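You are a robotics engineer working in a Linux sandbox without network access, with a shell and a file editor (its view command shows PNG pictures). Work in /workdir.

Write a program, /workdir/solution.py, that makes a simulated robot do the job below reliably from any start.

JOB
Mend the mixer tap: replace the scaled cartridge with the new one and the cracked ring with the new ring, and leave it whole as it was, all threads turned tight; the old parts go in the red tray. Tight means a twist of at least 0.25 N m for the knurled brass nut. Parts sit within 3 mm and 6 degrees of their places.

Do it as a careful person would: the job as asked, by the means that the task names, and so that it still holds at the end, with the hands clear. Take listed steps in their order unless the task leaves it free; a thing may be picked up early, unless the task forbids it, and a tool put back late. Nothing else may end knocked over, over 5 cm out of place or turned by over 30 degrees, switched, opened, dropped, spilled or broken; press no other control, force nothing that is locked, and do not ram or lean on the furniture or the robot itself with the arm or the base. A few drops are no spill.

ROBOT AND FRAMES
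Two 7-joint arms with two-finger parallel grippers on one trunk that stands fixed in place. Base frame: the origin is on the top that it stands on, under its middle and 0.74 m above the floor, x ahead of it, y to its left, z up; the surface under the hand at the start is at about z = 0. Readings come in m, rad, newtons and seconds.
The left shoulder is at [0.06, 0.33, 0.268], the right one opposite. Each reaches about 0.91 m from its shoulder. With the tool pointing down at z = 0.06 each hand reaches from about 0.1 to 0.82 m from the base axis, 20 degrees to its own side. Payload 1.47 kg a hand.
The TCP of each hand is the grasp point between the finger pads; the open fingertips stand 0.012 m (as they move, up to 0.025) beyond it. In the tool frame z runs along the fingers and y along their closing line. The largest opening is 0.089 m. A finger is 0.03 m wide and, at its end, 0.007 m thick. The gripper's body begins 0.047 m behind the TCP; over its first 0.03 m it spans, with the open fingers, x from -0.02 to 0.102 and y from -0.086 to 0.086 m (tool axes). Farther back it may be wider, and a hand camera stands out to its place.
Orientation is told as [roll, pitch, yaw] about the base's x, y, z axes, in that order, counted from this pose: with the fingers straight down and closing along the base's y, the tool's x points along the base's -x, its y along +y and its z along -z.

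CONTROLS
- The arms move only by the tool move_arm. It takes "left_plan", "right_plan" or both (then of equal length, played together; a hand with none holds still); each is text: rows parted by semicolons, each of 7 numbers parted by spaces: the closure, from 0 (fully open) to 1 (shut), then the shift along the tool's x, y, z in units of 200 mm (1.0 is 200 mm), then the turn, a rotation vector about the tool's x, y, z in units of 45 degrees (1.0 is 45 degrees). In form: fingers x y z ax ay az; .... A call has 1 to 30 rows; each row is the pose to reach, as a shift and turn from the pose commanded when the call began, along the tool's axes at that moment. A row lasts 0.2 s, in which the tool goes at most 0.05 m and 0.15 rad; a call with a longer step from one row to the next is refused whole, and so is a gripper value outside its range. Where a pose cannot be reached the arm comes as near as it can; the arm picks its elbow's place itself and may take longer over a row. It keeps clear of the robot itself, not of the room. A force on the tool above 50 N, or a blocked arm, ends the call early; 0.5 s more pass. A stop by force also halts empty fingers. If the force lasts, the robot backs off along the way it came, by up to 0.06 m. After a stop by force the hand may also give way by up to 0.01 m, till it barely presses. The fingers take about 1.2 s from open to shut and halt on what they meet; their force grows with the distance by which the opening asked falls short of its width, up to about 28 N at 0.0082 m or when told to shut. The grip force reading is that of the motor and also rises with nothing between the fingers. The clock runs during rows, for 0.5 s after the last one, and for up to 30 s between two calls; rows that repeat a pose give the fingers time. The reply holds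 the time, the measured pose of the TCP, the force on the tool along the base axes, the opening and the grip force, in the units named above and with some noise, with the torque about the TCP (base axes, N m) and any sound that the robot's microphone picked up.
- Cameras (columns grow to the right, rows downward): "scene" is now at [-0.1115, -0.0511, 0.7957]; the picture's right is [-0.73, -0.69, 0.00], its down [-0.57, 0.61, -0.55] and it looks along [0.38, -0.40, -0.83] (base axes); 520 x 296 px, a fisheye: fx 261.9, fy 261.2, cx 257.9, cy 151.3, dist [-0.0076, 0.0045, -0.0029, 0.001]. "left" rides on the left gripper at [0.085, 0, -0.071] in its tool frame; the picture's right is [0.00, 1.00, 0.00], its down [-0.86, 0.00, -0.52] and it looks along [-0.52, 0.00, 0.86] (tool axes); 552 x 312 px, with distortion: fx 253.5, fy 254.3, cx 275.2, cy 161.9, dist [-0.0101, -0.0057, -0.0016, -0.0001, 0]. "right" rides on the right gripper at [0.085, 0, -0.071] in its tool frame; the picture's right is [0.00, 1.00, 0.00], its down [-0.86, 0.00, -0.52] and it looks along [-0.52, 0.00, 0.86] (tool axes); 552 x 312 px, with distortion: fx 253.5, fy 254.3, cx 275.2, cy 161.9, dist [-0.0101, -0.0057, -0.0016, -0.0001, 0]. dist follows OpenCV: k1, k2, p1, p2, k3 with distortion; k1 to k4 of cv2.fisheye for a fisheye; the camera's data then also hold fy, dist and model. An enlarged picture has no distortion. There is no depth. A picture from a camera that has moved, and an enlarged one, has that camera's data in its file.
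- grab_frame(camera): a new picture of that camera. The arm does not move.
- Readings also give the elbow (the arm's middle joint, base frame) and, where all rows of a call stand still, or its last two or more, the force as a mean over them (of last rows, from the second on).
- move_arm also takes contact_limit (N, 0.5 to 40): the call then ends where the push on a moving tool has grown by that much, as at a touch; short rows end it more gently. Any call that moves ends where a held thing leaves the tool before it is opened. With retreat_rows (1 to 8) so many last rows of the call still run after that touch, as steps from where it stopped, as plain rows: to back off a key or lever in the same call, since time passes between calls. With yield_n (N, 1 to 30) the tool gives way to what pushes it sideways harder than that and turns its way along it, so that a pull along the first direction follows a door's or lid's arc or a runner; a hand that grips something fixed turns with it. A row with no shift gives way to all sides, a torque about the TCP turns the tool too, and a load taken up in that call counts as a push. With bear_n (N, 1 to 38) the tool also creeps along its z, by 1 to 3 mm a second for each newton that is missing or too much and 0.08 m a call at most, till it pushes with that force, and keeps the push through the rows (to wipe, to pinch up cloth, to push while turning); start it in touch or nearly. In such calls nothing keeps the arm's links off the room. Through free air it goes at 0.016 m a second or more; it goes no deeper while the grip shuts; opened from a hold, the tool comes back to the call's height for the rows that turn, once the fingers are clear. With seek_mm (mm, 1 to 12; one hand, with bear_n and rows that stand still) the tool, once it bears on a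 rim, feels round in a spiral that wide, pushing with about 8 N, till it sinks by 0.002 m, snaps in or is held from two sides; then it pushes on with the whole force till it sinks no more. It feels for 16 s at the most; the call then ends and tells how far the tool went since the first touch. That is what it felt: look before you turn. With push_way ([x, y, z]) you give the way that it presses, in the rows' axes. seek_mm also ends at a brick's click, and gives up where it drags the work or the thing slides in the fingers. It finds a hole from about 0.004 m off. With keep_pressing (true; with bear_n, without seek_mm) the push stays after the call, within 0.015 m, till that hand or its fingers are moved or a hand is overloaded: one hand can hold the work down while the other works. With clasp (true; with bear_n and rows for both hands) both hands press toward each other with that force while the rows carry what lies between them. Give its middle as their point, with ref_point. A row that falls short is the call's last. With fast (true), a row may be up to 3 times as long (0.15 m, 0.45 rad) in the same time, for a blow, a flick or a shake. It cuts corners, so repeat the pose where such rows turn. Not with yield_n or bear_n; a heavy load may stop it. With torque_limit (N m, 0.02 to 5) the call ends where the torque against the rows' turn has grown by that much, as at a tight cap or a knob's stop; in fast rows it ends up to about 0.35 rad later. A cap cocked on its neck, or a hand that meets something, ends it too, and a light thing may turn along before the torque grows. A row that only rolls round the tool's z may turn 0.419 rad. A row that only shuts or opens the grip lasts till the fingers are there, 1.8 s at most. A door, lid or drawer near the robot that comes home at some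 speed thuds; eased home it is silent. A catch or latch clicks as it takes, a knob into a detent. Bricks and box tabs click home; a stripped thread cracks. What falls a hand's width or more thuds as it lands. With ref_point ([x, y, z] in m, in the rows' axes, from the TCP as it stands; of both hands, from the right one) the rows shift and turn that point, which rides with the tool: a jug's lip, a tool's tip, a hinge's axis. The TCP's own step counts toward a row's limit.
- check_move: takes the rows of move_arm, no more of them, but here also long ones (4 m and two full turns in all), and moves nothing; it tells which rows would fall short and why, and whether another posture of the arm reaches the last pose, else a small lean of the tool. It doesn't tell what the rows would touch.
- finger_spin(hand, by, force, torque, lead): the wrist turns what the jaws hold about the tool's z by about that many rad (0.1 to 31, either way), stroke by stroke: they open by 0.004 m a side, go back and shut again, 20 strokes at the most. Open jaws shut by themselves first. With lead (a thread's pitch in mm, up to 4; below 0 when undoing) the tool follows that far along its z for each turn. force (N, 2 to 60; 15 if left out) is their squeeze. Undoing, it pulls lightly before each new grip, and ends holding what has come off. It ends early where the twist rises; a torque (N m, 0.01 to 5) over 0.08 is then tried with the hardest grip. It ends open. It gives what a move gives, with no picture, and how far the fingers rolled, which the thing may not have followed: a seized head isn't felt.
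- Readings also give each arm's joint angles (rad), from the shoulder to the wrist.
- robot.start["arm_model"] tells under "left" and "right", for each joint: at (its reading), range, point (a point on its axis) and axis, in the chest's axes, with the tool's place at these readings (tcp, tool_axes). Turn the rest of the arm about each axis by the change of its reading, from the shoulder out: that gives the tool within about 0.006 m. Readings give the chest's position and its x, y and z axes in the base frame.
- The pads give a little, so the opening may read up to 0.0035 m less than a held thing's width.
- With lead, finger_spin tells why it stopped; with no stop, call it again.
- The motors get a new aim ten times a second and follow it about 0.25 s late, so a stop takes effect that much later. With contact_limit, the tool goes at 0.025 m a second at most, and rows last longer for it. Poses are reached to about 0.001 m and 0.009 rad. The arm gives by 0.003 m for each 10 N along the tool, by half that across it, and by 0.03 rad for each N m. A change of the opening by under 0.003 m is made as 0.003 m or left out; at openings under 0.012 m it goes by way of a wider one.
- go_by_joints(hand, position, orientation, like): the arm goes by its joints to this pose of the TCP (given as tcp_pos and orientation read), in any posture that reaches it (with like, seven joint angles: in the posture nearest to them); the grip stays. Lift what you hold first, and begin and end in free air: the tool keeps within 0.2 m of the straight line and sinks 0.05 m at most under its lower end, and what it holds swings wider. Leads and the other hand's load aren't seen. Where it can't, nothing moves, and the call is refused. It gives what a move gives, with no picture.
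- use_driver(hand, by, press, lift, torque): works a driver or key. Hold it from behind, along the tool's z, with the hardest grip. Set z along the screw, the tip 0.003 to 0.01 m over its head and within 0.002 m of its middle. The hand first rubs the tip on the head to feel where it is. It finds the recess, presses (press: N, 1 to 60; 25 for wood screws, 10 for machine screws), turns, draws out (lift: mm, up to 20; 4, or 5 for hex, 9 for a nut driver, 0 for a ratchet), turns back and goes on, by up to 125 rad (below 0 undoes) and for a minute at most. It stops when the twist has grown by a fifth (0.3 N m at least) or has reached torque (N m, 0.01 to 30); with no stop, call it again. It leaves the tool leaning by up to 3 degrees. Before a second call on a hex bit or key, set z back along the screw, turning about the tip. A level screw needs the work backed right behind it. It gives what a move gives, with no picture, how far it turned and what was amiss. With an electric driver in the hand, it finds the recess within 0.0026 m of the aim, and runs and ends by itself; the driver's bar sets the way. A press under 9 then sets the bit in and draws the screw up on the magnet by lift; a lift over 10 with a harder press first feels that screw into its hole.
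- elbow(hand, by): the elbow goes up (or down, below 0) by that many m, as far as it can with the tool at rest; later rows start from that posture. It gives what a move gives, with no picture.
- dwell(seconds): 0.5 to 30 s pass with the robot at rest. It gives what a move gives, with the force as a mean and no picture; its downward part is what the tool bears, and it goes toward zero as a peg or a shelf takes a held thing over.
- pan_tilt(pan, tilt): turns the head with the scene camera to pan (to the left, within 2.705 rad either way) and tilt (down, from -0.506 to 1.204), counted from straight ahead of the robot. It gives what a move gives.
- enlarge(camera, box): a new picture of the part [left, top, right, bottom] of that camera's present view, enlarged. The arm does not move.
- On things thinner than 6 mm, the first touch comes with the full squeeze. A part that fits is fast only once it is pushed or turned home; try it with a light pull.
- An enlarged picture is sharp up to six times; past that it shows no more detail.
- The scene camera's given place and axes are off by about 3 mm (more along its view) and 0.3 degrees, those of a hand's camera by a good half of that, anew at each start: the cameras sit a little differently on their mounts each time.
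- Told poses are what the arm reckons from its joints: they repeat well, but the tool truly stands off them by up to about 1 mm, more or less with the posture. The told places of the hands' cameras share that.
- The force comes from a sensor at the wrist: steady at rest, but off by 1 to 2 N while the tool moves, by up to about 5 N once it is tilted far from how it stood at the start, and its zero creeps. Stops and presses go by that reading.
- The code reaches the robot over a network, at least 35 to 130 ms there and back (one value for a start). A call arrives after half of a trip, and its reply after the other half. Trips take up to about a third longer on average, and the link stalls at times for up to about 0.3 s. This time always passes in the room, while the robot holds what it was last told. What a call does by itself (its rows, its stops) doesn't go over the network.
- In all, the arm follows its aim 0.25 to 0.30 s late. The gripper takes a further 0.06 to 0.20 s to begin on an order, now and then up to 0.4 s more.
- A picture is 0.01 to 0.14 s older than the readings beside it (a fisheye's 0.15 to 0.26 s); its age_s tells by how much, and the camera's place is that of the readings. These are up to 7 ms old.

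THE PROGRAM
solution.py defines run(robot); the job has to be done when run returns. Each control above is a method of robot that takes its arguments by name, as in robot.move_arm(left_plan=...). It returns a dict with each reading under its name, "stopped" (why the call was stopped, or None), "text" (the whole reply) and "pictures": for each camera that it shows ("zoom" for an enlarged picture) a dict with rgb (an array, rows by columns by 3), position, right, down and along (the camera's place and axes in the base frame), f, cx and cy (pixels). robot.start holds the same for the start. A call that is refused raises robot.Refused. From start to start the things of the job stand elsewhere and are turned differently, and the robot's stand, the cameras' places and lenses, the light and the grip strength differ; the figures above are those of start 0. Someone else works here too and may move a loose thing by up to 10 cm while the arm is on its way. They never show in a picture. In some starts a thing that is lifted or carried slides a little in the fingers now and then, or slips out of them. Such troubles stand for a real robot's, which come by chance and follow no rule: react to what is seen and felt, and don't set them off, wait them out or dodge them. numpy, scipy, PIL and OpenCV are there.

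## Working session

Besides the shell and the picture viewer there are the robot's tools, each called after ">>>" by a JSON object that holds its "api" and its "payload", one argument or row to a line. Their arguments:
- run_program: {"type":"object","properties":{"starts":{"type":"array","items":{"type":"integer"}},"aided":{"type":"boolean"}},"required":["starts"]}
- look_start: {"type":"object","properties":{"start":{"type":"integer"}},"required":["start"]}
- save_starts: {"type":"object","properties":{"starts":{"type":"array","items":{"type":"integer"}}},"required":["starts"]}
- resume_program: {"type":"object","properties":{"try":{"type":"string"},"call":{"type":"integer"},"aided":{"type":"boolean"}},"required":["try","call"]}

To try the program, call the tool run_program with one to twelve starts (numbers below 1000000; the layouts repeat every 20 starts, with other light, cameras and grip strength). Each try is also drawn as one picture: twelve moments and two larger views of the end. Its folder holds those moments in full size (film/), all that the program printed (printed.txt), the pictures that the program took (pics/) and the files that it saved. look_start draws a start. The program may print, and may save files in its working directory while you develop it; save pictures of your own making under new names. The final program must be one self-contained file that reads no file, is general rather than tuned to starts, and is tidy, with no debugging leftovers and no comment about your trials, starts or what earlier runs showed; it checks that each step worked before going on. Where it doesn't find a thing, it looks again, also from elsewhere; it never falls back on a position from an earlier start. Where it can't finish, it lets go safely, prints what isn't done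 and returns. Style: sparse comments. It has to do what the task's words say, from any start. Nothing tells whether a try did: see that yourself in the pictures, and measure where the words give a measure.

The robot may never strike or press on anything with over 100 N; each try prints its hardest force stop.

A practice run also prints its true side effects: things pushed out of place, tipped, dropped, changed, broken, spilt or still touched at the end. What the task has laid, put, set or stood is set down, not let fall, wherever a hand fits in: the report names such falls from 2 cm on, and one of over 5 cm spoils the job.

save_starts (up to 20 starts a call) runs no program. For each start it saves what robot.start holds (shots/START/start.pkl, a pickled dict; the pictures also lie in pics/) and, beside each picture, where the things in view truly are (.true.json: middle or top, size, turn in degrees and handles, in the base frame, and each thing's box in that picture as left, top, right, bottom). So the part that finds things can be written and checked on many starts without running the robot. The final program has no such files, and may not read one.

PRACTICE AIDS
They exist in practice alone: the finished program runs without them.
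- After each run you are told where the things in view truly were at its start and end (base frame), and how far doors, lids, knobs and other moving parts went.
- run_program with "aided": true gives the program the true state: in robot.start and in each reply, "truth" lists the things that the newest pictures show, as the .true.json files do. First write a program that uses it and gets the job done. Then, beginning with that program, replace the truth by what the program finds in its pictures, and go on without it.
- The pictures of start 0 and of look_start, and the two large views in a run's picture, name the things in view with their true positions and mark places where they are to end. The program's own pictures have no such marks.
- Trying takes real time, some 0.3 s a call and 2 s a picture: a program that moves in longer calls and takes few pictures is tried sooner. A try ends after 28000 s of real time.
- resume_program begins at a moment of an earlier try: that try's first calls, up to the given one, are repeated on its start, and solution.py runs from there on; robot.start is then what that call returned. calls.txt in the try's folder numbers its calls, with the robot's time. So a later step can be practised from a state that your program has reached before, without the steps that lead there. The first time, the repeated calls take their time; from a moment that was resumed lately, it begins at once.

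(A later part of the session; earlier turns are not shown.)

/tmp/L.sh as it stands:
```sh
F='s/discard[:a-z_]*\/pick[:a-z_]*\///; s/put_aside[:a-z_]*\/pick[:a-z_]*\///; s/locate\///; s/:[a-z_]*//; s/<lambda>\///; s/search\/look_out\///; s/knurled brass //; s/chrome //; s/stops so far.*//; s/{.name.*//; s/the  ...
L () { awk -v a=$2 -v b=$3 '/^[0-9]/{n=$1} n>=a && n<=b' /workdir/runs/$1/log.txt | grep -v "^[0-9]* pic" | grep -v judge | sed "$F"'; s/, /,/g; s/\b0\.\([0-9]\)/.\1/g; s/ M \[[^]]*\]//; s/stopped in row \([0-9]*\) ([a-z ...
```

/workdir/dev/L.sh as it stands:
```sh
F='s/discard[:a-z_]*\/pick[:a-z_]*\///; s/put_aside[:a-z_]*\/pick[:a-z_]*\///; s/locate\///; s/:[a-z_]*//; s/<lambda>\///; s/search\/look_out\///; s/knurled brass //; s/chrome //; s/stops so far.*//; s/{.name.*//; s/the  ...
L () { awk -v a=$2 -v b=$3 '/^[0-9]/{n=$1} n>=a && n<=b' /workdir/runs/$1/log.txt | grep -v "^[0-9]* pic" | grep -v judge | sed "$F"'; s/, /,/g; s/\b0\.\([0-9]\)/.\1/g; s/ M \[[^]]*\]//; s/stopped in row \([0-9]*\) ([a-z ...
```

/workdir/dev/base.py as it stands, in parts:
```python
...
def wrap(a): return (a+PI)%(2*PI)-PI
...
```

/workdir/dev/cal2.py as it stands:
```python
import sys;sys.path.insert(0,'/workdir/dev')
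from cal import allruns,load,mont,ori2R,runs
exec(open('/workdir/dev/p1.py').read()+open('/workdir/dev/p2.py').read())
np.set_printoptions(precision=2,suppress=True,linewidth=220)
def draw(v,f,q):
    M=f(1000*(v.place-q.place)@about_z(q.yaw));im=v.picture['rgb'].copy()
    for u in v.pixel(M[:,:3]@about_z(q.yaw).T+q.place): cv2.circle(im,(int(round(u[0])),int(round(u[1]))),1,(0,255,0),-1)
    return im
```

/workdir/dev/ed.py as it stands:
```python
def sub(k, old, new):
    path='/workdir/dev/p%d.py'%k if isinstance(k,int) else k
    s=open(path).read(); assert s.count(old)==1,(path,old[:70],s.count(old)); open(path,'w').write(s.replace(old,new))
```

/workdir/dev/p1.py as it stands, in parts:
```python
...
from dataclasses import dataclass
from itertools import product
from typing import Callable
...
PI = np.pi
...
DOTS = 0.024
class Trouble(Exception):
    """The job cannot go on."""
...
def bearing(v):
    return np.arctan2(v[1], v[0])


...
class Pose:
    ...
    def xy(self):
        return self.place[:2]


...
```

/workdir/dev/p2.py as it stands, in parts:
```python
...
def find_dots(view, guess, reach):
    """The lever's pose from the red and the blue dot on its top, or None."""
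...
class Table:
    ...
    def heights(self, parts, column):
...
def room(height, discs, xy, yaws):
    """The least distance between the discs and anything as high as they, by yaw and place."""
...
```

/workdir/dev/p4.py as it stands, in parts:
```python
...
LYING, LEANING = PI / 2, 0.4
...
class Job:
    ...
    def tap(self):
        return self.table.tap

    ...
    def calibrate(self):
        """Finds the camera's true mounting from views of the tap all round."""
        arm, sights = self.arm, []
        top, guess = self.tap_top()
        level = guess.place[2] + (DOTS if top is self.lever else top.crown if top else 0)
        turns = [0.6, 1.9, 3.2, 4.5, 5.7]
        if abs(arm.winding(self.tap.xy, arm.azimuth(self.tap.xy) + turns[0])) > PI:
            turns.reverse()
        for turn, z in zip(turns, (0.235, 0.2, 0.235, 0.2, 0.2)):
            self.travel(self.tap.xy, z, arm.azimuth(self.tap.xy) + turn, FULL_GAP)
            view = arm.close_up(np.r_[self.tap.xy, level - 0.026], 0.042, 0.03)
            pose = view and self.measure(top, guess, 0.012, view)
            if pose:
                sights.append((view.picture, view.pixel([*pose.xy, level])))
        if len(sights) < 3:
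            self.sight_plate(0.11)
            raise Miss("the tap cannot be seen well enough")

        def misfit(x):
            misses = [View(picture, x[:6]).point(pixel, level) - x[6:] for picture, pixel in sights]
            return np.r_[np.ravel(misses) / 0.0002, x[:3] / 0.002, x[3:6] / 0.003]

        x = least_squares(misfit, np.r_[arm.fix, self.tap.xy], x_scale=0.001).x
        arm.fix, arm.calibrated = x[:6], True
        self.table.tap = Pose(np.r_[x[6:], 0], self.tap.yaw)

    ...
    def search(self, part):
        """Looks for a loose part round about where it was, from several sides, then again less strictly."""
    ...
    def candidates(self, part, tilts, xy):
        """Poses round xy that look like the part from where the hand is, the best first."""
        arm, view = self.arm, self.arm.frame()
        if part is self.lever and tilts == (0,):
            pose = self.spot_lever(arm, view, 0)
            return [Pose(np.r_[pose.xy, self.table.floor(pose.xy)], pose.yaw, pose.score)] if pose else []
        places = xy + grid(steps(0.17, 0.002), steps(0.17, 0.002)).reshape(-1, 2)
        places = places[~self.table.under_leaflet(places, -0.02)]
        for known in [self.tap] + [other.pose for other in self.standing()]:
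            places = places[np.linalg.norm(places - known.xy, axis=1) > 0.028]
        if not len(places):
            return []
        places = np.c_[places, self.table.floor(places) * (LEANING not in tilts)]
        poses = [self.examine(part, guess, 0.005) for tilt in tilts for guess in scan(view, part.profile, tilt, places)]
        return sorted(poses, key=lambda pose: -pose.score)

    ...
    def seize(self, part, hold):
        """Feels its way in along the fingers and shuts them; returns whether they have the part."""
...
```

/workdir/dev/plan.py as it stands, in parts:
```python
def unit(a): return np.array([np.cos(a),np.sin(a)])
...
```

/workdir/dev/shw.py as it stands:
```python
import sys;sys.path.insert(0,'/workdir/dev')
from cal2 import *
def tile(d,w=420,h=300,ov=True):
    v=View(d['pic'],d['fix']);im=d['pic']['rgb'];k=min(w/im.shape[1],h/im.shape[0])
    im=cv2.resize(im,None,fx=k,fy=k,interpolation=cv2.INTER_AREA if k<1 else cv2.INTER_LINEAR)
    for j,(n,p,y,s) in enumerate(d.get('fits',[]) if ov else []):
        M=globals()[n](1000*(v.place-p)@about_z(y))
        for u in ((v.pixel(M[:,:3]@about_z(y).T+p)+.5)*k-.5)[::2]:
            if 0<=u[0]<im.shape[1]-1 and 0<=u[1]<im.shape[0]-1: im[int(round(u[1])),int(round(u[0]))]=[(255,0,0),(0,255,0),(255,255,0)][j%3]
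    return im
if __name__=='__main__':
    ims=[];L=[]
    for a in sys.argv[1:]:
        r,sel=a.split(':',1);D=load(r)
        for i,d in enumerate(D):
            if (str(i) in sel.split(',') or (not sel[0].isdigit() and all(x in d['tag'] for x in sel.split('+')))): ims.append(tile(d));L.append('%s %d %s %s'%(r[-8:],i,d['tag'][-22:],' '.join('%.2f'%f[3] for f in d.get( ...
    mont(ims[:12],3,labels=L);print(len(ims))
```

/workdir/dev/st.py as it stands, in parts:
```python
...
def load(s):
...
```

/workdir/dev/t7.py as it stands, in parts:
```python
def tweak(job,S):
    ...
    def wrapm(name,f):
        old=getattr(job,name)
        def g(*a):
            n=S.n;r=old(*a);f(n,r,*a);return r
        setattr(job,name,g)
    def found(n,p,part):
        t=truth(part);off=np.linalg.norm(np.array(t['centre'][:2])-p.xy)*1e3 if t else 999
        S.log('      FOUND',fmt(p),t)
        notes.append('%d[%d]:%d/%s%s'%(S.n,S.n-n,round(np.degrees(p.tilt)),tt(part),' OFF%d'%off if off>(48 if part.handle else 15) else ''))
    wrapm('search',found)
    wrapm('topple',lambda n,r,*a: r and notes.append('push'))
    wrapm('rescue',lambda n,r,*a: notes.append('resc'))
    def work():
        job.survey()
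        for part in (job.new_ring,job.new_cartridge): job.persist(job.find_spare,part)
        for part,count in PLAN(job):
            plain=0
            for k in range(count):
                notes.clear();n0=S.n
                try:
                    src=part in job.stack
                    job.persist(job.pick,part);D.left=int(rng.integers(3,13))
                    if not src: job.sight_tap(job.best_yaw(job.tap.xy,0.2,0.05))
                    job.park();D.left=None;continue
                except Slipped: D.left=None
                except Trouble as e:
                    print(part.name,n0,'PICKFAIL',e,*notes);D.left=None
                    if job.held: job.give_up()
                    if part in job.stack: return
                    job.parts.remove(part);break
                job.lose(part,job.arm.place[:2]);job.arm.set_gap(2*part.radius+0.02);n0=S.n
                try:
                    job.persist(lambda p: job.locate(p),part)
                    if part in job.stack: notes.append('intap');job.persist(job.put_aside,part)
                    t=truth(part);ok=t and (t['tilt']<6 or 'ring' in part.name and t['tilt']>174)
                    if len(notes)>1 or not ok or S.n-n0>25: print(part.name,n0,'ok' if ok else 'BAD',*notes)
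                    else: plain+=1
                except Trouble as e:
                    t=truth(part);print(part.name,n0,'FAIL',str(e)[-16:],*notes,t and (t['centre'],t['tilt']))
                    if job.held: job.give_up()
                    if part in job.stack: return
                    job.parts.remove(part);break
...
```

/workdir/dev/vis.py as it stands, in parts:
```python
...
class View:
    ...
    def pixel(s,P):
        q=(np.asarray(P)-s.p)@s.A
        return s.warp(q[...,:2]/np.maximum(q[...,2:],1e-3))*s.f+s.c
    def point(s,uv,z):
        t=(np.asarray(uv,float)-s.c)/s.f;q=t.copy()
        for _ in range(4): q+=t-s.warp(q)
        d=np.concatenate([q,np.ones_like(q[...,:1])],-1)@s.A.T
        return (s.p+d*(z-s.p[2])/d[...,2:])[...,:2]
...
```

```bash
cd /workdir; python3 dev/shw.py 030_start40:calibrate; grep -h "^fix" runs/02[3-8]*/log.txt | grep -v "0. 0. 0. 0" | cut -c5- | tr -s ' ' | tr '\n' ';' | cut -c1-1800
```

```text
5
right [-1.1 -0.1 0.3 -0.1 0.8 0.7];left [ 3.7 0.6 -0.4 0.2 1.7 0.2];left [ 1.8 1.8 -2.7 0.8 -1.1 -1. ];right [-0.2 -1.1 -0.9 0.7 0.1 0.1];right [-1. -1.1 -1.6 1.3 0.1 0.3];left [ 0.8 1.3 -2.2 0.4 -0.5 -0.5];right [-1.3 -1.6 0.8 0.2 -0.4 0.1];right [-1.1 -0.2 -2.4 1.4 0.8 0.7];left [ 0.8 1. -3. 1.5 0.2 -0.1];right [-2.1 0.3 0.5 -0.2 -3. -1.4];left [ 1.3 0.1 -1.5 0.9 0.8 0.2];right [-1. -1.1 0.1 0.5 -0.7 -0.3];left [ 0.9 1.3 -1.7 0.5 -0.3 -0.4];right [-1.1 -1.4 -2. 2.1 -0.1 0.1];right [-1.4 -1.7 1.2 -0. 0.1 0.4];right [-1.1 -0.3 -2. 1.1 1. 0.9];left [ 1.6 0.2 -1.2 0.8 -0.9 -0.9];right [-1.8 1.2 2.6 -2.5 0.4 0.7];right [-2.7 -0.5 -1.3 1.2 -0.2 0.4];right [-1.7 -0.5 0.1 0.2 0.5 0.8];left [ 0.1 0. -1.5 0.8 -0.2 -0.1];right [-1.5 0.1 1.1 -0.6 1.1 1. ];right [-1.7 -0.7 -0.6 0.6 0. 0.4];left [ 1.8 1.5 -2.7 1.1 0.6 -0. ];right [ 0.2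 -0.6 -0.8 0.9 0.8 0.4];right [-0.1 -1. -1.6 1.2 0.9 0.6];right [-4.2 -1.1 -1.7 1.3 -2.3 -0.4];left [-0.2 1. 1.1 -0.9 0.2 0.2];right [-1.6 1.6 1.2 -1.6 -0.2 0.2];right [-1.6 -0.8 -0.2 0.2 -0.5 0.1];right [-0. 1.1 -0.3 -0.4 -0.4 -0.2];left [ 0.8 1.7 0.6 -1. 0.7 0.3];right [-0.6 1. 0.7 -1.1 0.6 0.4];left [-1.3 1.1 -1.8 0.5 0.1 0.4];right [-0.8 -1.2 0.2 0.3 0.7 0.6];left [ 0.4 2.3 1.6 -1.5 -1.5 -1. ];left [-0.1 1.4 -2.6 1.1 0.1 0.1];right [-2.1 -0.4 0.5 -0.1 0.1 0.5];left [-1.3 -0.5 -1.5 0.9 -0.6 -0.1];right [-1.5 1.5 0. -0.5 0.1 0.4];left [-0.2 1.6 -3.9 1.6 -1. -0.6];left [ 0.4 0.2 -1.4 0.6 0.6 0.3];left [-1.3 1.8 1.3 -1.1 1.2 1.1];
```

View /workdir/pics/m.png

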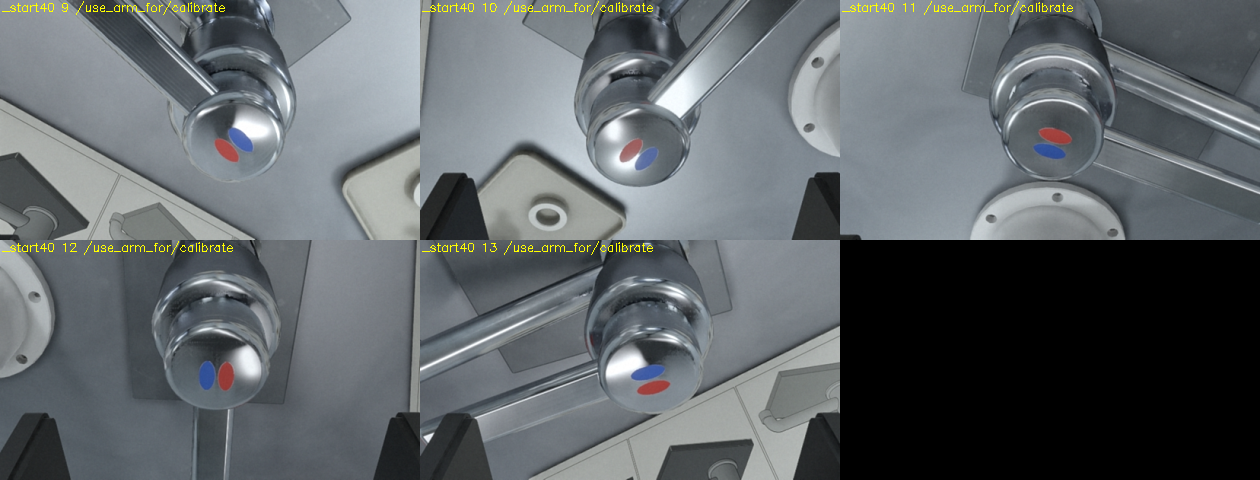

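```bash
cd /workdir/dev; python3 - <<'E'
from ed import sub
sub(2,'''        spots.append([xy[labels == k] for k in range(1, count + 1) if 32e-6 < areas[k] < 62e-6])
    for red in spots[0]:
        for blue in spots[1]:
            across = red.mean(0) - blue.mean(0)
            spread, axes = np.linalg.eigh(np.cov(red.T) + np.cov(blue.T))
            along = axes[:, 1] @ unit(bearing(across) - PI / 2)
            if 0.0054 < np.linalg.norm(across) < 0.0076 and abs(along) > 0.97 and spread[1] > 2.5 * spread[0]:
                middle = (red.mean(0) + blue.mean(0)) / 2
                return Pose(np.r_[middle, guess.place[2]], bearing(axes[:, 1] * along), 1.0)
    return None
''','''        depths = ndi.mean(strength / (image.max(2) + 1), labels, range(count + 1))
        spots.append([xy[labels == k] for k in np.argsort(-depths) if 32e-6 < areas[k] < 62e-6 and depths[k] > 0.0])
        DEP.append([depths[k] for k in np.argsort(-depths) if 32e-6 < areas[k] < 62e-6 and depths[k] > 0.0])
    for red, blue in product(*spots):
        across = red.mean(0) - blue.mean(0)
        spread, axes = np.linalg.eigh(np.cov(red.T) + np.cov(blue.T))
        along = axes[:, 1] @ unit(bearing(across) - PI / 2)
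        if 0.0054 < np.linalg.norm(across) < 0.0076 and abs(along) > 0.97 and spread[1] > 2.5 * spread[0]:
            middle = (red.mean(0) + blue.mean(0)) / 2
            return Pose(np.r_[middle, guess.place[2]], bearing(axes[:, 1] * along), 1.0)
    return None
''')
E
cat > dots.py <<'E'
import sys,pickle,glob
DEP=[]
exec(''.join(open('/workdir/dev/p%d.py'%k).read() for k in (1,2,3,4)))
from itertools import combinations
R=[];B=[];O=[];n=miss=0;C=[]
for r in sorted(glob.glob('/workdir/runs/0[23]*/data.pkl')+glob.glob('/workdir/runs/01[79]*/data.pkl')):
    try: D=pickle.load(open(r,'rb'))
    except Exception: continue
    S={}
    for i,d in enumerate(D):
        t=d['truth'].get('chrome lever')
        if d['cam']!='zoom' or not t or t['tilt']>3 or not ('calibrate' in d['tag'] and d['n']<130 or 'lever' in d['tag'] and 'measure' in d['tag']): continue
        if 'fit_on' in d['tag'] and 'sight_tap' in d['tag']: continue
        y=np.radians(t['yaw']);p=np.r_[np.array(t['centre'][:2])-0.035*unit(y),t['foot_top_z'][0]]
        if 'calibrate' in d['tag'] and p[2]<0.1: continue
        q=dict(d['pic']);q['rgb']=cv2.imdecode(q['rgb'],1);v=View(q,d['fix']);DEP.clear()
        o=find_dots(v,Pose(p,y),0.022);n+=1
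        if not o or abs(wrap(o.yaw-y))>.1: print(r[14:-9],i,d['tag'][-30:],o and round(o.yaw-y,2),DEP);miss+=1;continue
        R.append(DEP[0][0]);B.append(DEP[1][0]);O+=DEP[0][1:]+DEP[1][1:]
        if 'calibrate' in d['tag']: S.setdefault(d['hand'],[]).append((q,v.pixel([*o.xy,p[2]+DOTS]),o.xy))
    for h,s in S.items():
        def misfit(x,s): return np.r_[np.ravel([View(a,x[:6]).point(b,0.157)-x[6:] for a,b,_ in s])/0.0002,x[:3]/0.002,x[3:6]/0.003]
        f=lambda s: least_squares(misfit,np.r_[np.zeros(6),s[0][2]],x_scale=0.001,args=(s,))
        if len(s)==5: a=f(s);C.append((a.cost,a.cost-min(f(c).cost for c in combinations(s,4)),np.abs(a.fun[:10]).max()))
print(n,miss,'red',np.sort(R)[:6].round(2),'blue',np.sort(B)[:6].round(2),'others',np.sort(O)[::-1][:10].round(2))
print(len(C),np.sort(C,0)[::-1][:8].T.round(1))
E
time python3 dots.py | sed 's/np.float64//g' | cut -c1-200
```

```text
019_start34 43 park/set_down/measure:lever None []
019_start34 44 pick/measure:lever None []
365 2 red [0.29 0.3  0.32 0.32 0.32 0.32] blue [0.2  0.2  0.21 0.23 0.24 0.24] others [0.11 0.09 0.08 0.07 0.07 0.07 0.07 0.06 0.06 0.06]
43 [[6.1 4.5 4.5 4.1 3.3 3.2 3.2 3.2]
 [4.1 2.6 1.9 1.8 1.8 1.7 1.6 1.5]
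 [1.6 1.3 1.3 1.2 1.2 1.2 1.2 1.2]]
real	0m8.032s
user	0m7.855s
sys	0m0.340s
```

```bash
cd /workdir/dev; python3 - <<'E'
from ed import sub
sub(2,'''        DEP.append([depths[k] for k in np.argsort(-depths) if 32e-6 < areas[k] < 62e-6 and depths[k] > 0.0])
''','')
sub(2,"depths[k] > 0.0]","depths[k] > 0.1]")
sub(1,"from itertools import product","from itertools import combinations, product")
sub(4,'''        def misfit(x):
            misses = [View(picture, x[:6]).point(pixel, level) - x[6:] for picture, pixel in sights]
            return np.r_[np.ravel(misses) / 0.0002, x[:3] / 0.002, x[3:6] / 0.003]

        x = least_squares(misfit, np.r_[arm.fix, self.tap.xy], x_scale=0.001).x
''','''        def misfit(x, *some):
            misses = [View(picture, x[:6]).point(pixel, level) - x[6:] for picture, pixel in some]
            return np.r_[np.ravel(misses) / 0.0002, x[:3] / 0.002, x[3:6] / 0.003]

        results = [least_squares(misfit, np.r_[arm.fix, self.tap.xy], x_scale=0.001, args=some)
                   for count in range(3, len(sights) + 1) for some in combinations(sights, count)]
        x = min(results, key=lambda result: result.cost - 3 * len(result.fun)).x
''')
sub(4,'''from views of the tap all round."""''','''from those views of the tap, taken all round it, that agree."""''')
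sub(4,'''        if not len(places):
            return []
''','''        if LEANING in tilts:
            places = places[room(self.heights(), [(0, 0, part.radius, 0)], places, [0])[0] < 0.002]
        if not len(places):
            return []
''')
s=open('dropper.py').read()
a=s.index("    def r2(");
s=s[:a]+'''    seize=job.seize
    def r2(part,h):
        n=S.n;r=seize(part,h);print('    seize',n,'turn%d %.1f>%.1f m%.3f'%(np.degrees(h.turn),h.pitch,h.last_pitch,h.merit),r);return r
    job.seize=r2
'''
open('dropper.py','w').write(s)
sub('/workdir/dev/t7.py',"    wrapm('rescue',lambda n,r,*a: notes.append('resc'))\n","""    wrapm('seize',lambda n,r,p,h: notes.append('%s%d,%.1f%s'%('G' if r else 'x',round(np.degrees(h.turn)),h.pitch,'>%.1f'%h.last_pitch if h.last_pitch!=h.pitch else '')))
    cap=[1e9];look=job.look_out
    def look2(*a):
        if S.n>cap[0]: raise Trouble('cap')
        return look(*a)
    job.look_out=look2
""")
sub('/workdir/dev/t7.py',"                notes.clear();n0=S.n\n","                notes.clear();n0=S.n;cap[0]=n0+230\n                if S.n>520: return\n")
E
cat > sv.py <<'E'
import sys,pickle,glob,re
exec(''.join(open('/workdir/dev/p%d.py'%k).read() for k in (1,2,3,4)).replace("    for red, blue in product(*spots):","    DEP.append(depths.max())\n    for red, blue in product(*spots):"))
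DEP=[];n=0
for r in sorted(glob.glob('/workdir/runs/0[23]*/data.pkl')+glob.glob('/workdir/runs/01[79]*/data.pkl')):
    L=open(r.replace('data.pkl','log.txt')).read()
    m=re.search(r'pic (\d+) survey\S* zoom\n\s+find_dots\s+\((\S+) (\S+) [^\n]*-> \(',L)
    if not m: continue
    d=pickle.load(open(r,'rb'))[int(m[1])];q=dict(d['pic']);q['rgb']=cv2.imdecode(q['rgb'],1)
    n+=1
    if not find_dots(View(q),Pose(np.array([float(m[2]),float(m[3]),133])/1e3),0.03): print(r)
print(n,np.sort(DEP)[:5])
E
python3 sv.py; cd ..; sed -i 's/def PLAN.*/def PLAN(job): return ((job.lever,3),(job.cover,3),(job.nut,3),(job.new_cartridge,2))/' dev/t7.py; dev/mk dev/dropper.py dev/t7.py
```

```text
44 [0.22671006 0.22792895 0.22807863 0.2569166  0.26549772]
```

>>> {"api": "run_program", "payload": {
  "starts": [40,12,13,14,15,16],
  "aided": true
}}

```text
start 40: the program ran to its end; ended at 1240 s after 617 calls; force stops 0; side effects: none; picture: runs/031_start40/film.png
truly, at the start (base frame, m): mixer tap body middle [0.233, -0.371, 0.054], turned -100.0 degrees; new cartridge middle [0.262, -0.045, 0.037], turned -109.0 degrees; new ring middle [0.241, -0.112, 0.008], turned -109.0 degrees; chrome cover middle [0.244, -0.31, 0.113], turned -100.0 degrees; chrome lever middle [0.238, -0.344, 0.147], turned -100.0 degrees; scrap tray top [0.299, -0.698, 0.004], turned -53.0 degrees; leaflet middle [0.468, -0.294, 0.133], turned -86.0 degrees; parts tray middle [0.252, -0.079, 0.006], turned -109.0 degrees
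truly, at the end (base frame, m): mixer tap body middle [0.232, -0.371, 0.054], turned -100.0 degrees; new cartridge middle [0.253, -0.056, 0.037], turned -105.0 degrees; new ring middle [0.241, -0.112, 0.008], turned -109.0 degrees; knurled brass nut middle [0.242, -0.31, 0.111], turned -100.0 degrees; chrome cover middle [0.302, -0.506, 0.027], turned 150.0 degrees; chrome lever middle [0.355, 0.073, 0.011], turned -2.0 degrees; scrap tray top [0.299, -0.698, 0.004], turned -53.0 degrees; leaflet middle [0.468, -0.305, 0.133], turned -86.0 degrees; red tray middle [0.299, -0.698, 0.013], turned -53.0 degrees; parts tray middle [0.252, -0.079, 0.006], turned -109.0 degrees
lever 66 FAIL cap 84[18]:180/t177 G0,-0.7>1.1 171[74]:180/t164 G180,0.0 202[18]:180/t177 G0,-0.7>1.1 252[38]:180/t177 G150,0.0 285[19]:180/t177 x0,-0.7>1.1 G0,0.0 ([0.355, 0.072, 0.011], 177)
cover 314 ok 356[42]:180/t0 G0,0.0 383[13]:0/t0
cover 393 FAIL cap 436[43]:180/t175 G0,-0.7>0.9 500[51]:90/t90 G0,0.0>1.1 527[13]:180/t180 G0,-0.7>0.9 559[21]:90/t90 G0,0.0>1.1 586[13]:180/t153 G0,-0.7>0.9 ([0.302, -0.506, 0.026], 90)
finished
real 1501 sim 1239.6 calls 614

start 12: the program ran to its end; ended at 904 s after 539 calls; force stops 0; side effects: none; picture: runs/031_start12/film.png
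truly, at the start (base frame, m): mixer tap body middle [0.265, 0.087, 0.054], turned -73.0 degrees; new cartridge middle [0.351, 0.38, 0.037], turned -97.0 degrees; new ring middle [0.344, 0.311, 0.008], turned -97.0 degrees; chrome cover middle [0.246, 0.146, 0.113], turned -73.0 degrees; chrome lever middle [0.257, 0.113, 0.147], turned -73.0 degrees; scrap tray top [0.371, -0.178, 0.004], turned -70.0 degrees; red tray middle [0.371, -0.178, 0.013], turned -70.0 degrees; leaflet middle [0.57, 0.155, 0.133], turned -87.0 degrees; parts tray middle [0.348, 0.345, 0.006], turned -97.0 degrees
truly, at the end (base frame, m): mixer tap body middle [0.264, 0.088, 0.054], turned -72.0 degrees; new cartridge middle [0.351, 0.38, 0.037], turned -97.0 degrees; new ring middle [0.344, 0.311, 0.008], turned -97.0 degrees; knurled brass nut middle [0.246, 0.147, 0.111], turned -72.0 degrees; chrome cover middle [0.397, 0.576, 0.018], turned -89.0 degrees; chrome lever middle [0.279, 0.171, 0.03], turned -50.0 degrees; scaled cartridge middle [0.244, 0.146, 0.111], turned -72.0 degrees; scrap tray top [0.371, -0.18, 0.004], turned -71.0 degrees; red towel middle [0.449, 0.74, 0.023], its own corners [[0.488, 0.77, 0.006], [0.494, 0.857, 0.015], [0.462, 0.727, 0.056], [0.37, 0.623, 0.001]], 20% lying open; parts tray middle [0.348, 0.345, 0.006], turned -97.0 degrees
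lever 83 FAIL cap 252[165]:-90/t88 x270,-0.7 x270,0.0 x300,-0.7 x300,0.0 ([0.28, 0.17, 0.03], 88)
cover 317 FAIL cap 465[148]:180/t180 G0,-0.7>0.9 528[50]:90/t90 G0,0.0>1.1 ([0.398, 0.576, 0.018], 179)
finished
real 1371 sim 903.9 calls 536

start 13: the program ran to its end; ended at 1406 s after 721 calls; force stops 0; side effects: none; picture: runs/031_start13/film.png
truly, at the start (base frame, m): mixer tap body middle [0.339, 0.012, 0.054], turned -140.0 degrees; new cartridge middle [0.385, 0.347, 0.037], turned -79.0 degrees; new ring middle [0.399, 0.279, 0.008], turned -79.0 degrees; chrome cover middle [0.386, 0.051, 0.113], turned -140.0 degrees; chrome lever middle [0.359, 0.029, 0.147], turned -140.0 degrees; scrap tray top [0.396, -0.224, 0.004], turned -90.0 degrees; red tray middle [0.396, -0.224, 0.013], turned -90.0 degrees; leaflet middle [0.588, 0.079, 0.133], turned -87.0 degrees; parts tray middle [0.393, 0.313, 0.006], turned -79.0 degrees
truly, at the end (base frame, m): mixer tap body middle [0.339, 0.012, 0.054], turned -140.0 degrees; new cartridge middle [0.385, 0.347, 0.037], turned -79.0 degrees; new ring middle [0.399, 0.279, 0.008], turned -79.0 degrees; knurled brass nut middle [0.386, 0.052, 0.111], turned -138.0 degrees; chrome cover middle [0.295, 0.535, 0.018], turned -115.0 degrees; chrome lever middle [0.204, 0.587, 0.011], turned 134.0 degrees; scrap tray top [0.396, -0.224, 0.004], turned -90.0 degrees; red towel middle [0.499, 0.69, 0.023], its own corners [[0.538, 0.72, 0.006], [0.544, 0.807, 0.015], [0.511, 0.677, 0.056], [0.421, 0.573, 0.001]], 20% lying open; parts tray middle [0.393, 0.313, 0.006], turned -79.0 degrees
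lever 69 FAIL cap 87[18]:180/t177 G0,0.0 139[39]:180/t177 G0,-0.7>1.1 170[18]:180/t177 G180,0.0 201[18]:180/t177 G0,-0.7>1.1 233[20]:180/t177 G0,-0.7>1.1 266[20]:180/t177 G0,-0.7>1.1 297[19]:180/t177 G0,-0.7>1.1 ([0.204, 0.587, 0.011], 177)
cover 321 ok intap 446[104]:180/t180 G0,-0.7>0.9 479[20]:90/t90 G0,0.0>1.1 505[13]:0/t0
cover 528 ok 548[20]:90/t90 G90,0.7 570[15]:180/t180 G0,-0.7>0.9 604[20]:90/t90 G0,0.0>1.1 630[13]:180/t179 G0,-0.7>0.9 692[50]:90/t90 G0,0.0>1.1 718[13]:0/t0
finished
real 1616 sim 1405.8 calls 718

start 14: the program ran to its end; ended at 1063 s after 561 calls; force stops 0; side effects: mixer lever was dropped, not set down; mixer nut was dropped, not set down; picture: runs/031_start14/film.png
truly, at the start (base frame, m): mixer tap body middle [0.334, -0.38, 0.054], turned -127.0 degrees; new cartridge middle [0.333, -0.027, 0.037], turned -80.0 degrees; new ring middle [0.346, -0.095, 0.008], turned -80.0 degrees; chrome cover middle [0.371, -0.33, 0.113], turned -127.0 degrees; chrome lever middle [0.35, -0.358, 0.147], turned -127.0 degrees; scrap tray top [0.342, -0.647, 0.004], turned -92.0 degrees; red tray middle [0.342, -0.647, 0.013], turned -92.0 degrees; leaflet middle [0.587, -0.374, 0.133], turned -91.0 degrees; parts tray middle [0.34, -0.061, 0.006], turned -80.0 degrees
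truly, at the end (base frame, m): mixer tap body middle [0.333, -0.38, 0.054], turned -126.0 degrees; new cartridge middle [0.333, -0.027, 0.037], turned -80.0 degrees; new ring middle [0.346, -0.095, 0.008], turned -80.0 degrees; knurled brass nut middle [0.289, -0.246, 0.013], turned -60.0 degrees; chrome cover middle [0.168, -0.718, 0.018], turned 63.0 degrees; chrome lever middle [0.137, -0.577, 0.014], turned 178.0 degrees; scaled cartridge middle [0.368, -0.328, 0.111], turned -126.0 degrees; cracked ring middle [0.369, -0.329, 0.116], turned -126.0 degrees; scrap tray top [0.342, -0.647, 0.004], turned -92.0 degrees; parts tray middle [0.34, -0.061, 0.006], turned -80.0 degrees; leaflet middle [0.59, -0.376, 0.133], turned -92.0 degrees; red tray middle [0.342, -0.647, 0.013], turned -92.0 degrees
lever 65 ok 85[20]:180/t177 G0,-0.7>1.1 116[18]:180/t177 G0,-0.7>1.1 148[18]:180/t177 G0,-0.7>1.1 180[18]:180/t177 G0,-0.7>1.1 214[20]:-90/t90 push 227[8]:0/t0
cover 272 ok 291[14]:180/t180 G0,-0.7>0.9 326[21]:90/t90 G0,0.0>1.1 351[13]:0/t0
cover 385 ok 444[59]:180/t180 G0,-0.7>0.9 477[21]:90/t90 G0,0.0>1.1 501[13]:0/t0
finished
real 1252 sim 1062.4 calls 554

start 15: the program ran to its end; ended at 877 s after 527 calls; force stops 0; side effects: none; picture: runs/031_start15/film.png
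truly, at the start (base frame, m): mixer tap body middle [0.309, -0.033, 0.054], turned -95.0 degrees; new cartridge middle [0.383, 0.297, 0.037], turned -100.0 degrees; new ring middle [0.373, 0.228, 0.008], turned -100.0 degrees; chrome cover middle [0.314, 0.029, 0.113], turned -95.0 degrees; chrome lever middle [0.311, -0.006, 0.147], turned -95.0 degrees; scrap tray top [0.321, -0.312, 0.004], turned -104.0 degrees; leaflet middle [0.525, -0.092, 0.133], turned -91.0 degrees; red tray middle [0.321, -0.312, 0.013], turned -104.0 degrees; parts tray middle [0.378, 0.263, 0.006], turned -100.0 degrees
truly, at the end (base frame, m): mixer tap body middle [0.308, -0.032, 0.054], turned -95.0 degrees; new cartridge middle [0.383, 0.297, 0.037], turned -100.0 degrees; knurled brass nut middle [0.313, 0.03, 0.111], turned -95.0 degrees; chrome cover middle [0.449, 0.543, 0.021], turned -50.0 degrees; chrome lever middle [0.224, 0.148, 0.015], turned 160.0 degrees; scrap tray top [0.321, -0.312, 0.004], turned -104.0 degrees; red towel middle [0.448, 0.641, 0.022], its own corners [[0.488, 0.67, 0.006], [0.494, 0.758, 0.015], [0.461, 0.629, 0.054], [0.375, 0.522, 0.001]], 20% lying open; parts tray middle [0.378, 0.262, 0.006], turned -100.0 degrees
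lever 70 FAIL cap ([0.224, 0.148, 0.015], 90)
cover 299 ok 363[64]:90/t90 G0,0.0>1.1 389[13]:0/t0
cover 398 BAD 524[126]:0/t7
finished
real 1387 sim 877.2 calls 524

start 16: the program ran to its end; ended at 1201 s after 646 calls; force stops 0; side effects: mixer cover is still touched; picture: runs/031_start16/film.png
truly, at the start (base frame, m): mixer tap body middle [0.284, -0.314, 0.054], turned -99.0 degrees; new cartridge middle [0.276, 0.068, 0.037], turned -85.0 degrees; new ring middle [0.285, -0.001, 0.008], turned -85.0 degrees; chrome cover middle [0.294, -0.253, 0.113], turned -99.0 degrees; chrome lever middle [0.289, -0.287, 0.147], turned -99.0 degrees; scrap tray top [0.25, -0.596, 0.004], turned -82.0 degrees; leaflet middle [0.489, -0.208, 0.133], turned -94.0 degrees; red tray middle [0.25, -0.596, 0.013], turned -82.0 degrees; parts tray middle [0.281, 0.034, 0.006], turned -85.0 degrees
truly, at the end (base frame, m): mixer tap body middle [0.283, -0.314, 0.054], turned -98.0 degrees; new cartridge middle [0.276, 0.068, 0.037], turned -85.0 degrees; new ring middle [0.285, -0.001, 0.008], turned -85.0 degrees; knurled brass nut middle [0.292, -0.253, 0.111], turned -98.0 degrees; chrome cover middle [0.31, -0.52, 0.407], turned 127.0 degrees; chrome lever middle [0.525, -0.614, 0.011], turned -5.0 degrees; scaled cartridge middle [0.29, -0.253, 0.111], turned -98.0 degrees; scrap tray top [0.25, -0.596, 0.004], turned -82.0 degrees; red tray middle [0.25, -0.596, 0.013], turned -82.0 degrees; red towel middle [0.398, 0.391, 0.023], its own corners [[0.438, 0.42, 0.006], [0.444, 0.508, 0.015], [0.411, 0.377, 0.056], [0.321, 0.273, 0.001]], 20% lying open
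lever 68 ok 113[45]:90/t90 push 125[8]:0/t0
lever 134 FAIL cap 152[18]:180/t177 G180,0.0 186[21]:180/t177 G0,-0.7>1.1 238[39]:180/t177 x0,-0.7>1.1 G0,0.0 271[18]:180/t177 G0,-0.7>1.1 323[39]:180/t177 G180,0.0 356[19]:180/t177 G0,-0.7>1.1 ([0.525, -0.614, 0.011], 177)
cover 384 FAIL .3  -0.12  0.22] 525[136]:180/t180 G0,0.0 551[12]:180/t180 G0,-0.7>0.9 610[46]:90/t90 G180,0.7>-0.7 ([0.311, -0.212, 0.206], 131)
finished
real 1547 sim 1200.6 calls 643
```

```bash
cd /workdir; . dev/L.sh; L 031_start14 88 99 130; L 031_start14 189 196 130; echo; for s in 40 12 13 14 15 16; do grep -h "FOUND.*t90.*cover" runs/031_start$s/log.txt | sed "s/.*FOUND//; s/{.*'yaw': \([-0-9.]*\).*/ true \1/" | tr '\n' ';'; echo; done
```

```text
88 135.1 rescue/<genexpr>/seize r cl [.4643,-.1765,.0296] [-.004,-.649,-1.209] F [-1.3,.0,-.5] g .058 0
 TRUTH leaflet [.59,-.376,.133] -92.0 0 [.0,.265]
89 136.5 rescue/<genexpr>/seize r [.4643,-.1766,.0295] [-.004,-.649,-1.209] F [-1.2,-.1,.0] g .038 28
90 139.6 rescue r [.4559,-.1569,.2603] [-.004,-.649,-1.209] F [-.3,-.3,-1.4] g .038 28
 TRUTH lever [.447,-.132,.242] 110.0 177 [.225,.259]
91 144.2 rescue/travel r [.301,-.4867,.2603] [-.002,-.646,2.398] F [.1,.2,-.4] g .038 28
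 TRUTH lever [.32,-.505,.242] -43.0 176 [.224,.259]
92 147.6 rescue/travel r [.1899,-.7203,.2593] [.003,-.654,.517] F [.3,.8,-1.2] g .038 28
 TRUTH lever [.167,-.733,.241] -151.0 177 [.223,.258]
93 148.9 rescue/travel r [.165,-.7206,.2591] [.0,-.653,.529] F [.3,.6,-.9] g .038 28
 TRUTH lever [.142,-.733,.241] -150.0 177 [.224,.258]
94 152.3 rescue r [.1649,-.7199,.1496] [-.007,1.101,.518] F [-1.5,.1,-1.3] g .038 28
 TRUTH lever [.153,-.726,.179] 33.0 76 [.123,.235]
95 158.9 rescue r cl [.1644,-.72,.0318] [-.007,1.101,.516] F [-1.3,-.3,-.9] g .038 28
 TRUTH lever [.153,-.727,.061] 33.0 76 [.005,.117]
96 160.1 rescue r cl [.1642,-.7199,.0266] [-.005,1.101,.519] F [-.9,.6,-.1] g .038 28 CONTACT3
 TRUTH lever [.152,-.727,.056] 33.0 77 [.0,.112]
97 161.5 rescue r [.1643,-.7199,.0265] [-.005,1.101,.517] F [-1.0,.1,-.8] g .058 0
 TRUTH lever [.084,-.762,.011] -175.0 177 [-.006,.028]
98 165.1 rescue r [.2414,-.6757,.2602] [-.007,1.1,.517] F [-1.3,-.1,-.7] g .058 0
99 169.4 travel r [.1901,-.72,.2605] [-.001,.0,1.901] F [.0,.1,-.3] g .0889 0
189 410.6 rescue/travel r [.1643,-.7199,.2603] [.007,-.654,.518] F [.9,.2,-.6] g .038 27
 TRUTH lever [.141,-.732,.241] -152.0 177 [.224,.258]
190 414.0 rescue r [.1644,-.7201,.1497] [-.005,1.099,.515] F [-1.1,.2,-.9] g .038 27
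 TRUTH lever [.152,-.726,.179] 39.0 76 [.122,.235]
191 420.6 rescue r cl [.1639,-.72,.0314] [-.001,1.102,.525] F [-.8,-.1,-1.3] g .038 27
 TRUTH lever [.152,-.726,.061] 39.0 76 [.004,.117]
192 421.9 rescue r cl [.1638,-.7205,.026] [-.003,1.099,.524] F [-1.0,-.3,-.9] g .0377 27 CONTACT3
 TRUTH lever [.148,-.726,.056] 60.0 80 [-.002,.113]
193 423.0 rescue r [.1642,-.7205,.026] [-.003,1.099,.518] F [-.7,.0,-.8] g .058 0
 TRUTH lever [.065,-.719,.015] 133.0 90 [-.011,.04]
194 426.6 rescue r [.2411,-.6762,.2602] [-.003,1.096,.52] F [-1.0,.1,-.6] g .058 0
195 431.0 travel r [.1908,-.7196,.2603] [.002,.002,1.892] F [.4,.3,-.1] g .0889 0
196 432.2 travel r [.1904,-.7197,.2352] [.002,.002,1.892] F [.1,.0,-.3] g .0889 0

 (300.1 -509.4 0.0 y60.4 s0.29 t90)  true 150.0; (296.5 -508.6 0.0 y60.1 s0.30 t90)  true -30.0;
 (236.5 587.6 0.0 y150.6 s0.31 t90)  true -121.0;
 (291.1 520.5 0.0 y-59.2 s0.32 t90)  true 30.0; (300.3 107.6 0.0 y130.2 s0.32 t90)  true 40.0; (311.6 528.8 0.0 y-60.3 s0.28 t90)  true -151.0; (322.5 525.4 0.0 y-60.8 s0.31 t90)  true -151.0;
 (152.8 -724.5 0.0 y29.6 s0.30 t90)  true 119.0; (155.3 -727.0 0.0 y23.6 s0.18 t90)  true 120.0;
 (168.9 14.0 0.0 y64.7 s0.28 t90)  true -25.0;
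 (435.3 -589.8 0.0 y0.6 s0.20 t90)  true 90.0;
```

```bash
cd /workdir; . dev/L.sh; L 031_start40 503 514 130 | grep -v travel; echo; L 031_start12 531 540 130| grep -v travel; echo;  L 031_start13 607 617 130| grep -v travel; echo; L 031_start16 612 643 150 | head -50
```

```text
503 997.7 rescue/<genexpr>/seize r [.3001,-.5092,.2598] [.0,-.005,1.051] F [-.4,.2,-.4] g .0742 0 hardest press of base,trunk or a
504 1007.9 rescue/<genexpr>/seize r cl [.2998,-.5085,.0259] [.0,-.005,1.051] F [-.3,.3,-.2] g .0742 0 hardest press of base,trunk 
505 1009.8 rescue/<genexpr>/seize r [.2998,-.5085,.026] [.0,-.005,1.052] F [-.2,.1,-.2] g .0529 27 hardest press of base,trunk or 
506 1013.0 rescue r [.3001,-.5085,.2602] [.0,-.005,1.052] F [-.3,.0,-.7] g .0529 27 hardest press of base,trunk or arm so far: 41 
 TRUTH cover [.302,-.504,.261] 150.0 90 [.223,.299]
 TRUTH cover [.293,-.517,.26] -59.0 90 [.222,.298]
 TRUTH cover [.294,-.52,.261] -30.0 90 [.223,.299]
510 1023.1 rescue r [.2967,-.5156,.1501] [.002,1.1,-2.095] F [-.1,.2,-1.2] g .0529 27 hardest press of base,trunk or arm so far: 4
 TRUTH cover [.295,-.518,.147] 19.0 154 [.114,.18]
511 1029.7 rescue r cl [.2964,-.5159,.0319] [.002,1.098,-2.092] F [-.4,.5,-1.3] g .0529 27 hardest press of base,trunk or arm so f
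 TRUTH cover [.295,-.518,.028] 19.0 153 [-.005,.061]
512 1030.9 rescue r cl [.2966,-.5161,.0284] [.002,1.098,-2.092] F [-.1,-.2,-.4] g .0529 27 hardest press of base,trunk or arm so f
 TRUTH cover [.295,-.518,.025] 19.0 153 [-.008,.058]
513 1032.2 rescue r [.2966,-.516,.0284] [.002,1.098,-2.092] F [-.3,.2,-1.0] g .0734 0 hardest press of base,trunk or arm so far: 4
 TRUTH cover [.289,-.527,.018] 21.0 180 [.0,.036]
514 1035.8 rescue r [.2513,-.5936,.2599] [.003,1.094,-2.093] F [-.1,.3,-1.1] g .0734 0 hardest press of base,trunk or arm so far: 

531 886.6 rescue/<genexpr>/seize l [.2363,.5882,.2601] [.002,.0,2.629] F [-.5,.2,-.5] g .0741 0
532 896.7 rescue/<genexpr>/seize l cl [.2365,.5874,.0259] [.002,-.002,2.629] F [-.6,.2,-.7] g .0741 0
533 898.6 rescue/<genexpr>/seize l [.2365,.5873,.0259] [.002,-.002,2.629] F [-.6,.2,-.2] g .0524 27
534 901.7 rescue l [.2362,.5871,.2599] [.002,-.002,2.629] F [-.6,.5,-1.3] g .0527 1
 TRUTH cover [.228,.591,.243] -120.0 92 [.212,.274]
 TRUTH cover [.368,.594,.053] -110.0 113 [.013,.093]
536 903.9 l [.2498,.574,.2599] [.0,-.002,2.629] F [-.5,.2,-.7] g .0741 0
 TRUTH cover [.398,.576,.018] -89.0 179 [.0,.037]
 RAISE Trouble cap search
fix left [ .3 2.2 2.1 -1.9 -.4 -.3]
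fix right [0. 0. 0. 0. 0. 0.]

607 1199.8 rescue/<genexpr>/seize l [.3113,.5287,.2599] [.002,.0,-1.049] F [-.5,.0,.0] g .0744 0
608 1209.9 rescue/<genexpr>/seize l cl [.311,.5291,.0258] [-.002,.0,-1.049] F [-.4,-.1,.2] g .0744 0
609 1211.9 rescue/<genexpr>/seize l [.3109,.5291,.0259] [-.002,.0,-1.049] F [-.3,.0,.4] g .0525 27
610 1215.0 rescue l [.3109,.5283,.2604] [-.002,.0,-1.049] F [-.6,.2,-.2] g .0525 27
 TRUTH cover [.314,.524,.261] -150.0 90 [.231,.292]
 TRUTH cover [.289,.537,.261] -120.0 90 [.23,.291]
613 1220.2 rescue l [.2846,.5405,.1501] [.002,1.101,-.522] F [-.5,-1.4,-.9] g .0525 27
 TRUTH cover [.287,.539,.146] -112.0 153 [.116,.176]
614 1226.8 rescue l cl [.2837,.5409,.0317] [.002,1.1,-.52] F [-.7,-1.2,-.8] g .0525 27
 TRUTH cover [.287,.54,.028] -112.0 153 [-.002,.057]
615 1227.9 rescue l cl [.2837,.5404,.0295] [.002,1.1,-.522] F [-.5,-1.4,.2] g .0525 27 CONTACT3
 TRUTH cover [.286,.539,.025] -112.0 153 [-.005,.055]
616 1229.3 rescue l [.2836,.5404,.0294] [.002,1.1,-.522] F [-.6,-1.1,-.5] g .0744 0
 TRUTH cover [.296,.533,.018] -108.0 179 [.0,.037]
617 1233.0 rescue l [.3614,.4959,.2598] [.002,1.098,-.522] F [-.7,-1.0,-.8] g .0744 0

612 1146.5 rescue/<genexpr>/seize r [.3816,-.5901,.2598] [-.002,.649,-3.133] F [-1.0,.1,.0] g .074 0 hardest press of base,trunk or arm so far: 44 N 
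613 1157.0 rescue/<genexpr>/seize r cl [.4246,-.5903,.0295] [.0,.648,-3.131] F [-1.3,.2,.3] g .074 0 hardest press of base,trunk or arm so far: 44 N 
614 1159.0 rescue/<genexpr>/seize r [.4246,-.5903,.0297] [.0,.648,-3.131] F [-1.3,.2,.3] g .0532 28 hardest press of base,trunk or arm so far: 44 N 
 TRUTH cover [.441,-.59,.027] 91.0 90 [-.011,.064]
615 1162.1 rescue r [.4027,-.5899,.2607] [.0,.648,-3.131] F [-1.1,.2,-.4] g .0532 27 hardest press of base,trunk or arm so far: 44 N 
 TRUTH cover [.419,-.59,.258] 91.0 90 [.22,.295]
616 1166.7 rescue/travel r [.3577,-.7163,.2606] [-.005,.65,.523] F [-.3,-1.1,-.7] g .0532 27 hardest press of base,trunk or arm so far: 44 N 
 TRUTH cover [.344,-.724,.257] -60.0 90 [.22,.295]
617 1168.1 rescue/travel r [.404,-.7203,.2603] [-.005,.649,.518] F [-.5,-.5,-.8] g .0532 27 hardest press of base,trunk or arm so far: 44 N 
 TRUTH cover [.39,-.728,.257] -60.0 90 [.219,.295]
618 1170.7 rescue r [.4041,-.7202,.1602] [.0,-.538,.525] F [-1.2,.6,-.4] g .0532 28 right hand out of reach,approached as far as the arm can: row 10 (
 TRUTH cover [.401,-.722,.144] -10.0 158 [.113,.175]
 RAISE Miss the right hand cannot reach [ .4 -.72 .15] rescue
619 1171.5 pull_off r [.404,-.72,.1615] [-.002,-.538,.525] F [-1.2,.3,-.4] g .0532 28 hardest press of base,trunk or arm so far: 44 N 
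620 1172.3 pull_off r [.404,-.7201,.1635] [-.002,-.538,.525] F [-1.4,.7,-.5] g .0532 27 hardest press of base,trunk or arm so far: 44 N 
 TRUTH cover [.401,-.722,.147] -10.0 158 [.116,.178]
621 1173.5 park/set_down/travel r [.3559,-.7163,.2] [-.002,-.538,.523] F [-1.2,.6,-.4] g .0532 28 hardest press of base,trunk or arm so far: 44 N 
 TRUTH cover [.353,-.718,.184] -10.0 158 [.153,.215]
622 1178.1 park/set_down/travel r [.3097,-.2623,.1994] [.004,-.126,2.049] F [-.8,.0,-.3] g .0532 27 right hand out of reach,approached as far as the a
 TRUTH cover [.314,-.271,.186] 69.0 134 [.146,.225]
 RAISE Miss the right hand cannot reach [ .3 -.12 .2 ] park/set_down/travel
623 1178.9 pull_off r [.31,-.2622,.2013] [.004,-.126,2.049] F [-.8,.0,-.4] g .0532 27 hardest press of base,trunk or arm so far: 44 N 
 TRUTH cover [.314,-.271,.188] 69.0 134 [.148,.227]
624 1179.7 pull_off r [.3098,-.2622,.2034] [.004,-.126,2.049] F [-.9,.1,-.6] g .0532 28 hardest press of base,trunk or arm so far: 44 N 
 TRUTH cover [.314,-.271,.19] 69.0 134 [.15,.229]
625 1181.5 park/set_down/travel r [.3051,-.2117,.204] [.002,-.084,2.271] F [-.9,-.4,-.3] g .0532 27 right hand out of reach,approached as far as the a
 TRUTH cover [.311,-.219,.191] 81.0 132 [.151,.231]
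 RAISE Miss the right hand cannot reach [ .3 -.12 .2 ] park/set_down/travel
626 1182.3 pull_off r [.3051,-.2122,.2056] [.002,-.084,2.271] F [-.9,-.1,-.4] g .0532 26 hardest press of base,trunk or arm so far: 44 N 
 TRUTH cover [.312,-.22,.193] 80.0 132 [.153,.233]
627 1183.1 pull_off r [.3052,-.2121,.2077] [.002,-.084,2.271] F [-.8,-.2,-.2] g .0532 28 hardest press of base,trunk or arm so far: 44 N 
 TRUTH cover [.312,-.22,.195] 80.0 132 [.155,.235]
628 1184.0 park/set_down/travel r [.3049,-.2105,.2074] [.002,-.084,2.279] F [-.9,-.2,-.2] g .0532 28 right hand out of reach,approached as far as the 
 TRUTH cover [.311,-.218,.194] 81.0 132 [.154,.234]
 RAISE Miss the right hand cannot reach [ .3 -.12 .21] park/set_down/travel
629 1184.8 pull_off r [.3051,-.2106,.2096] [.002,-.084,2.279] F [-1.1,-.1,-.5] g .0532 28 hardest press of base,trunk or arm so far: 44 N 
 TRUTH cover [.311,-.218,.196] 81.0 132 [.156,.236]
630 1185.6 pull_off r [.3048,-.2104,.2115] [.002,-.084,2.279] F [-.9,.1,-.4] g .0532 28 hardest press of base,trunk or arm so far: 44 N 
 TRUTH cover [.311,-.218,.198] 81.0 132 [.158,.239]
631 1186.4 park/set_down/travel r [.3049,-.2091,.2115] [.002,-.084,2.279] F [-.7,.0,-.3] g .0532 27 right hand out of reach,approached as far as the a
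 RAISE Miss the right hand cannot reach [ .3 -.12 .21] park/set_down/travel
632 1187.2 pull_off r [.3044,-.2091,.2138] [.002,-.084,2.279] F [-.7,.1,-.3] g .0532 28 hardest press of base,trunk or arm so far: 44 N 
 TRUTH cover [.311,-.217,.201] 81.0 132 [.16,.241]
633 1188.0 pull_off r [.3047,-.2091,.216] [.002,-.084,2.279] F [-.9,-.1,-.4] g .0532 28 hardest press of base,trunk or arm so far: 44 N 
 TRUTH cover [.311,-.217,.203] 81.0 132 [.163,.243]
634 1188.9 park/set_down/travel r [.3044,-.2074,.2157] [.0,-.075,2.288] F [-1.1,-.1,-.5] g .0532 28 right hand out of reach,approached as far as the a
 TRUTH cover [.311,-.215,.203] 81.0 131 [.163,.243]
 RAISE Miss the right hand cannot reach [ .3 -.12 .22] park/set_down/travel
635 1189.7 pull_off r [.3043,-.2076,.2178] [.0,-.075,2.288] F [-1.1,-.1,-.3] g .0532 28 hardest press of base,trunk or arm so far: 44 N 
 TRUTH cover [.311,-.215,.205] 81.0 131 [.165,.245]
```

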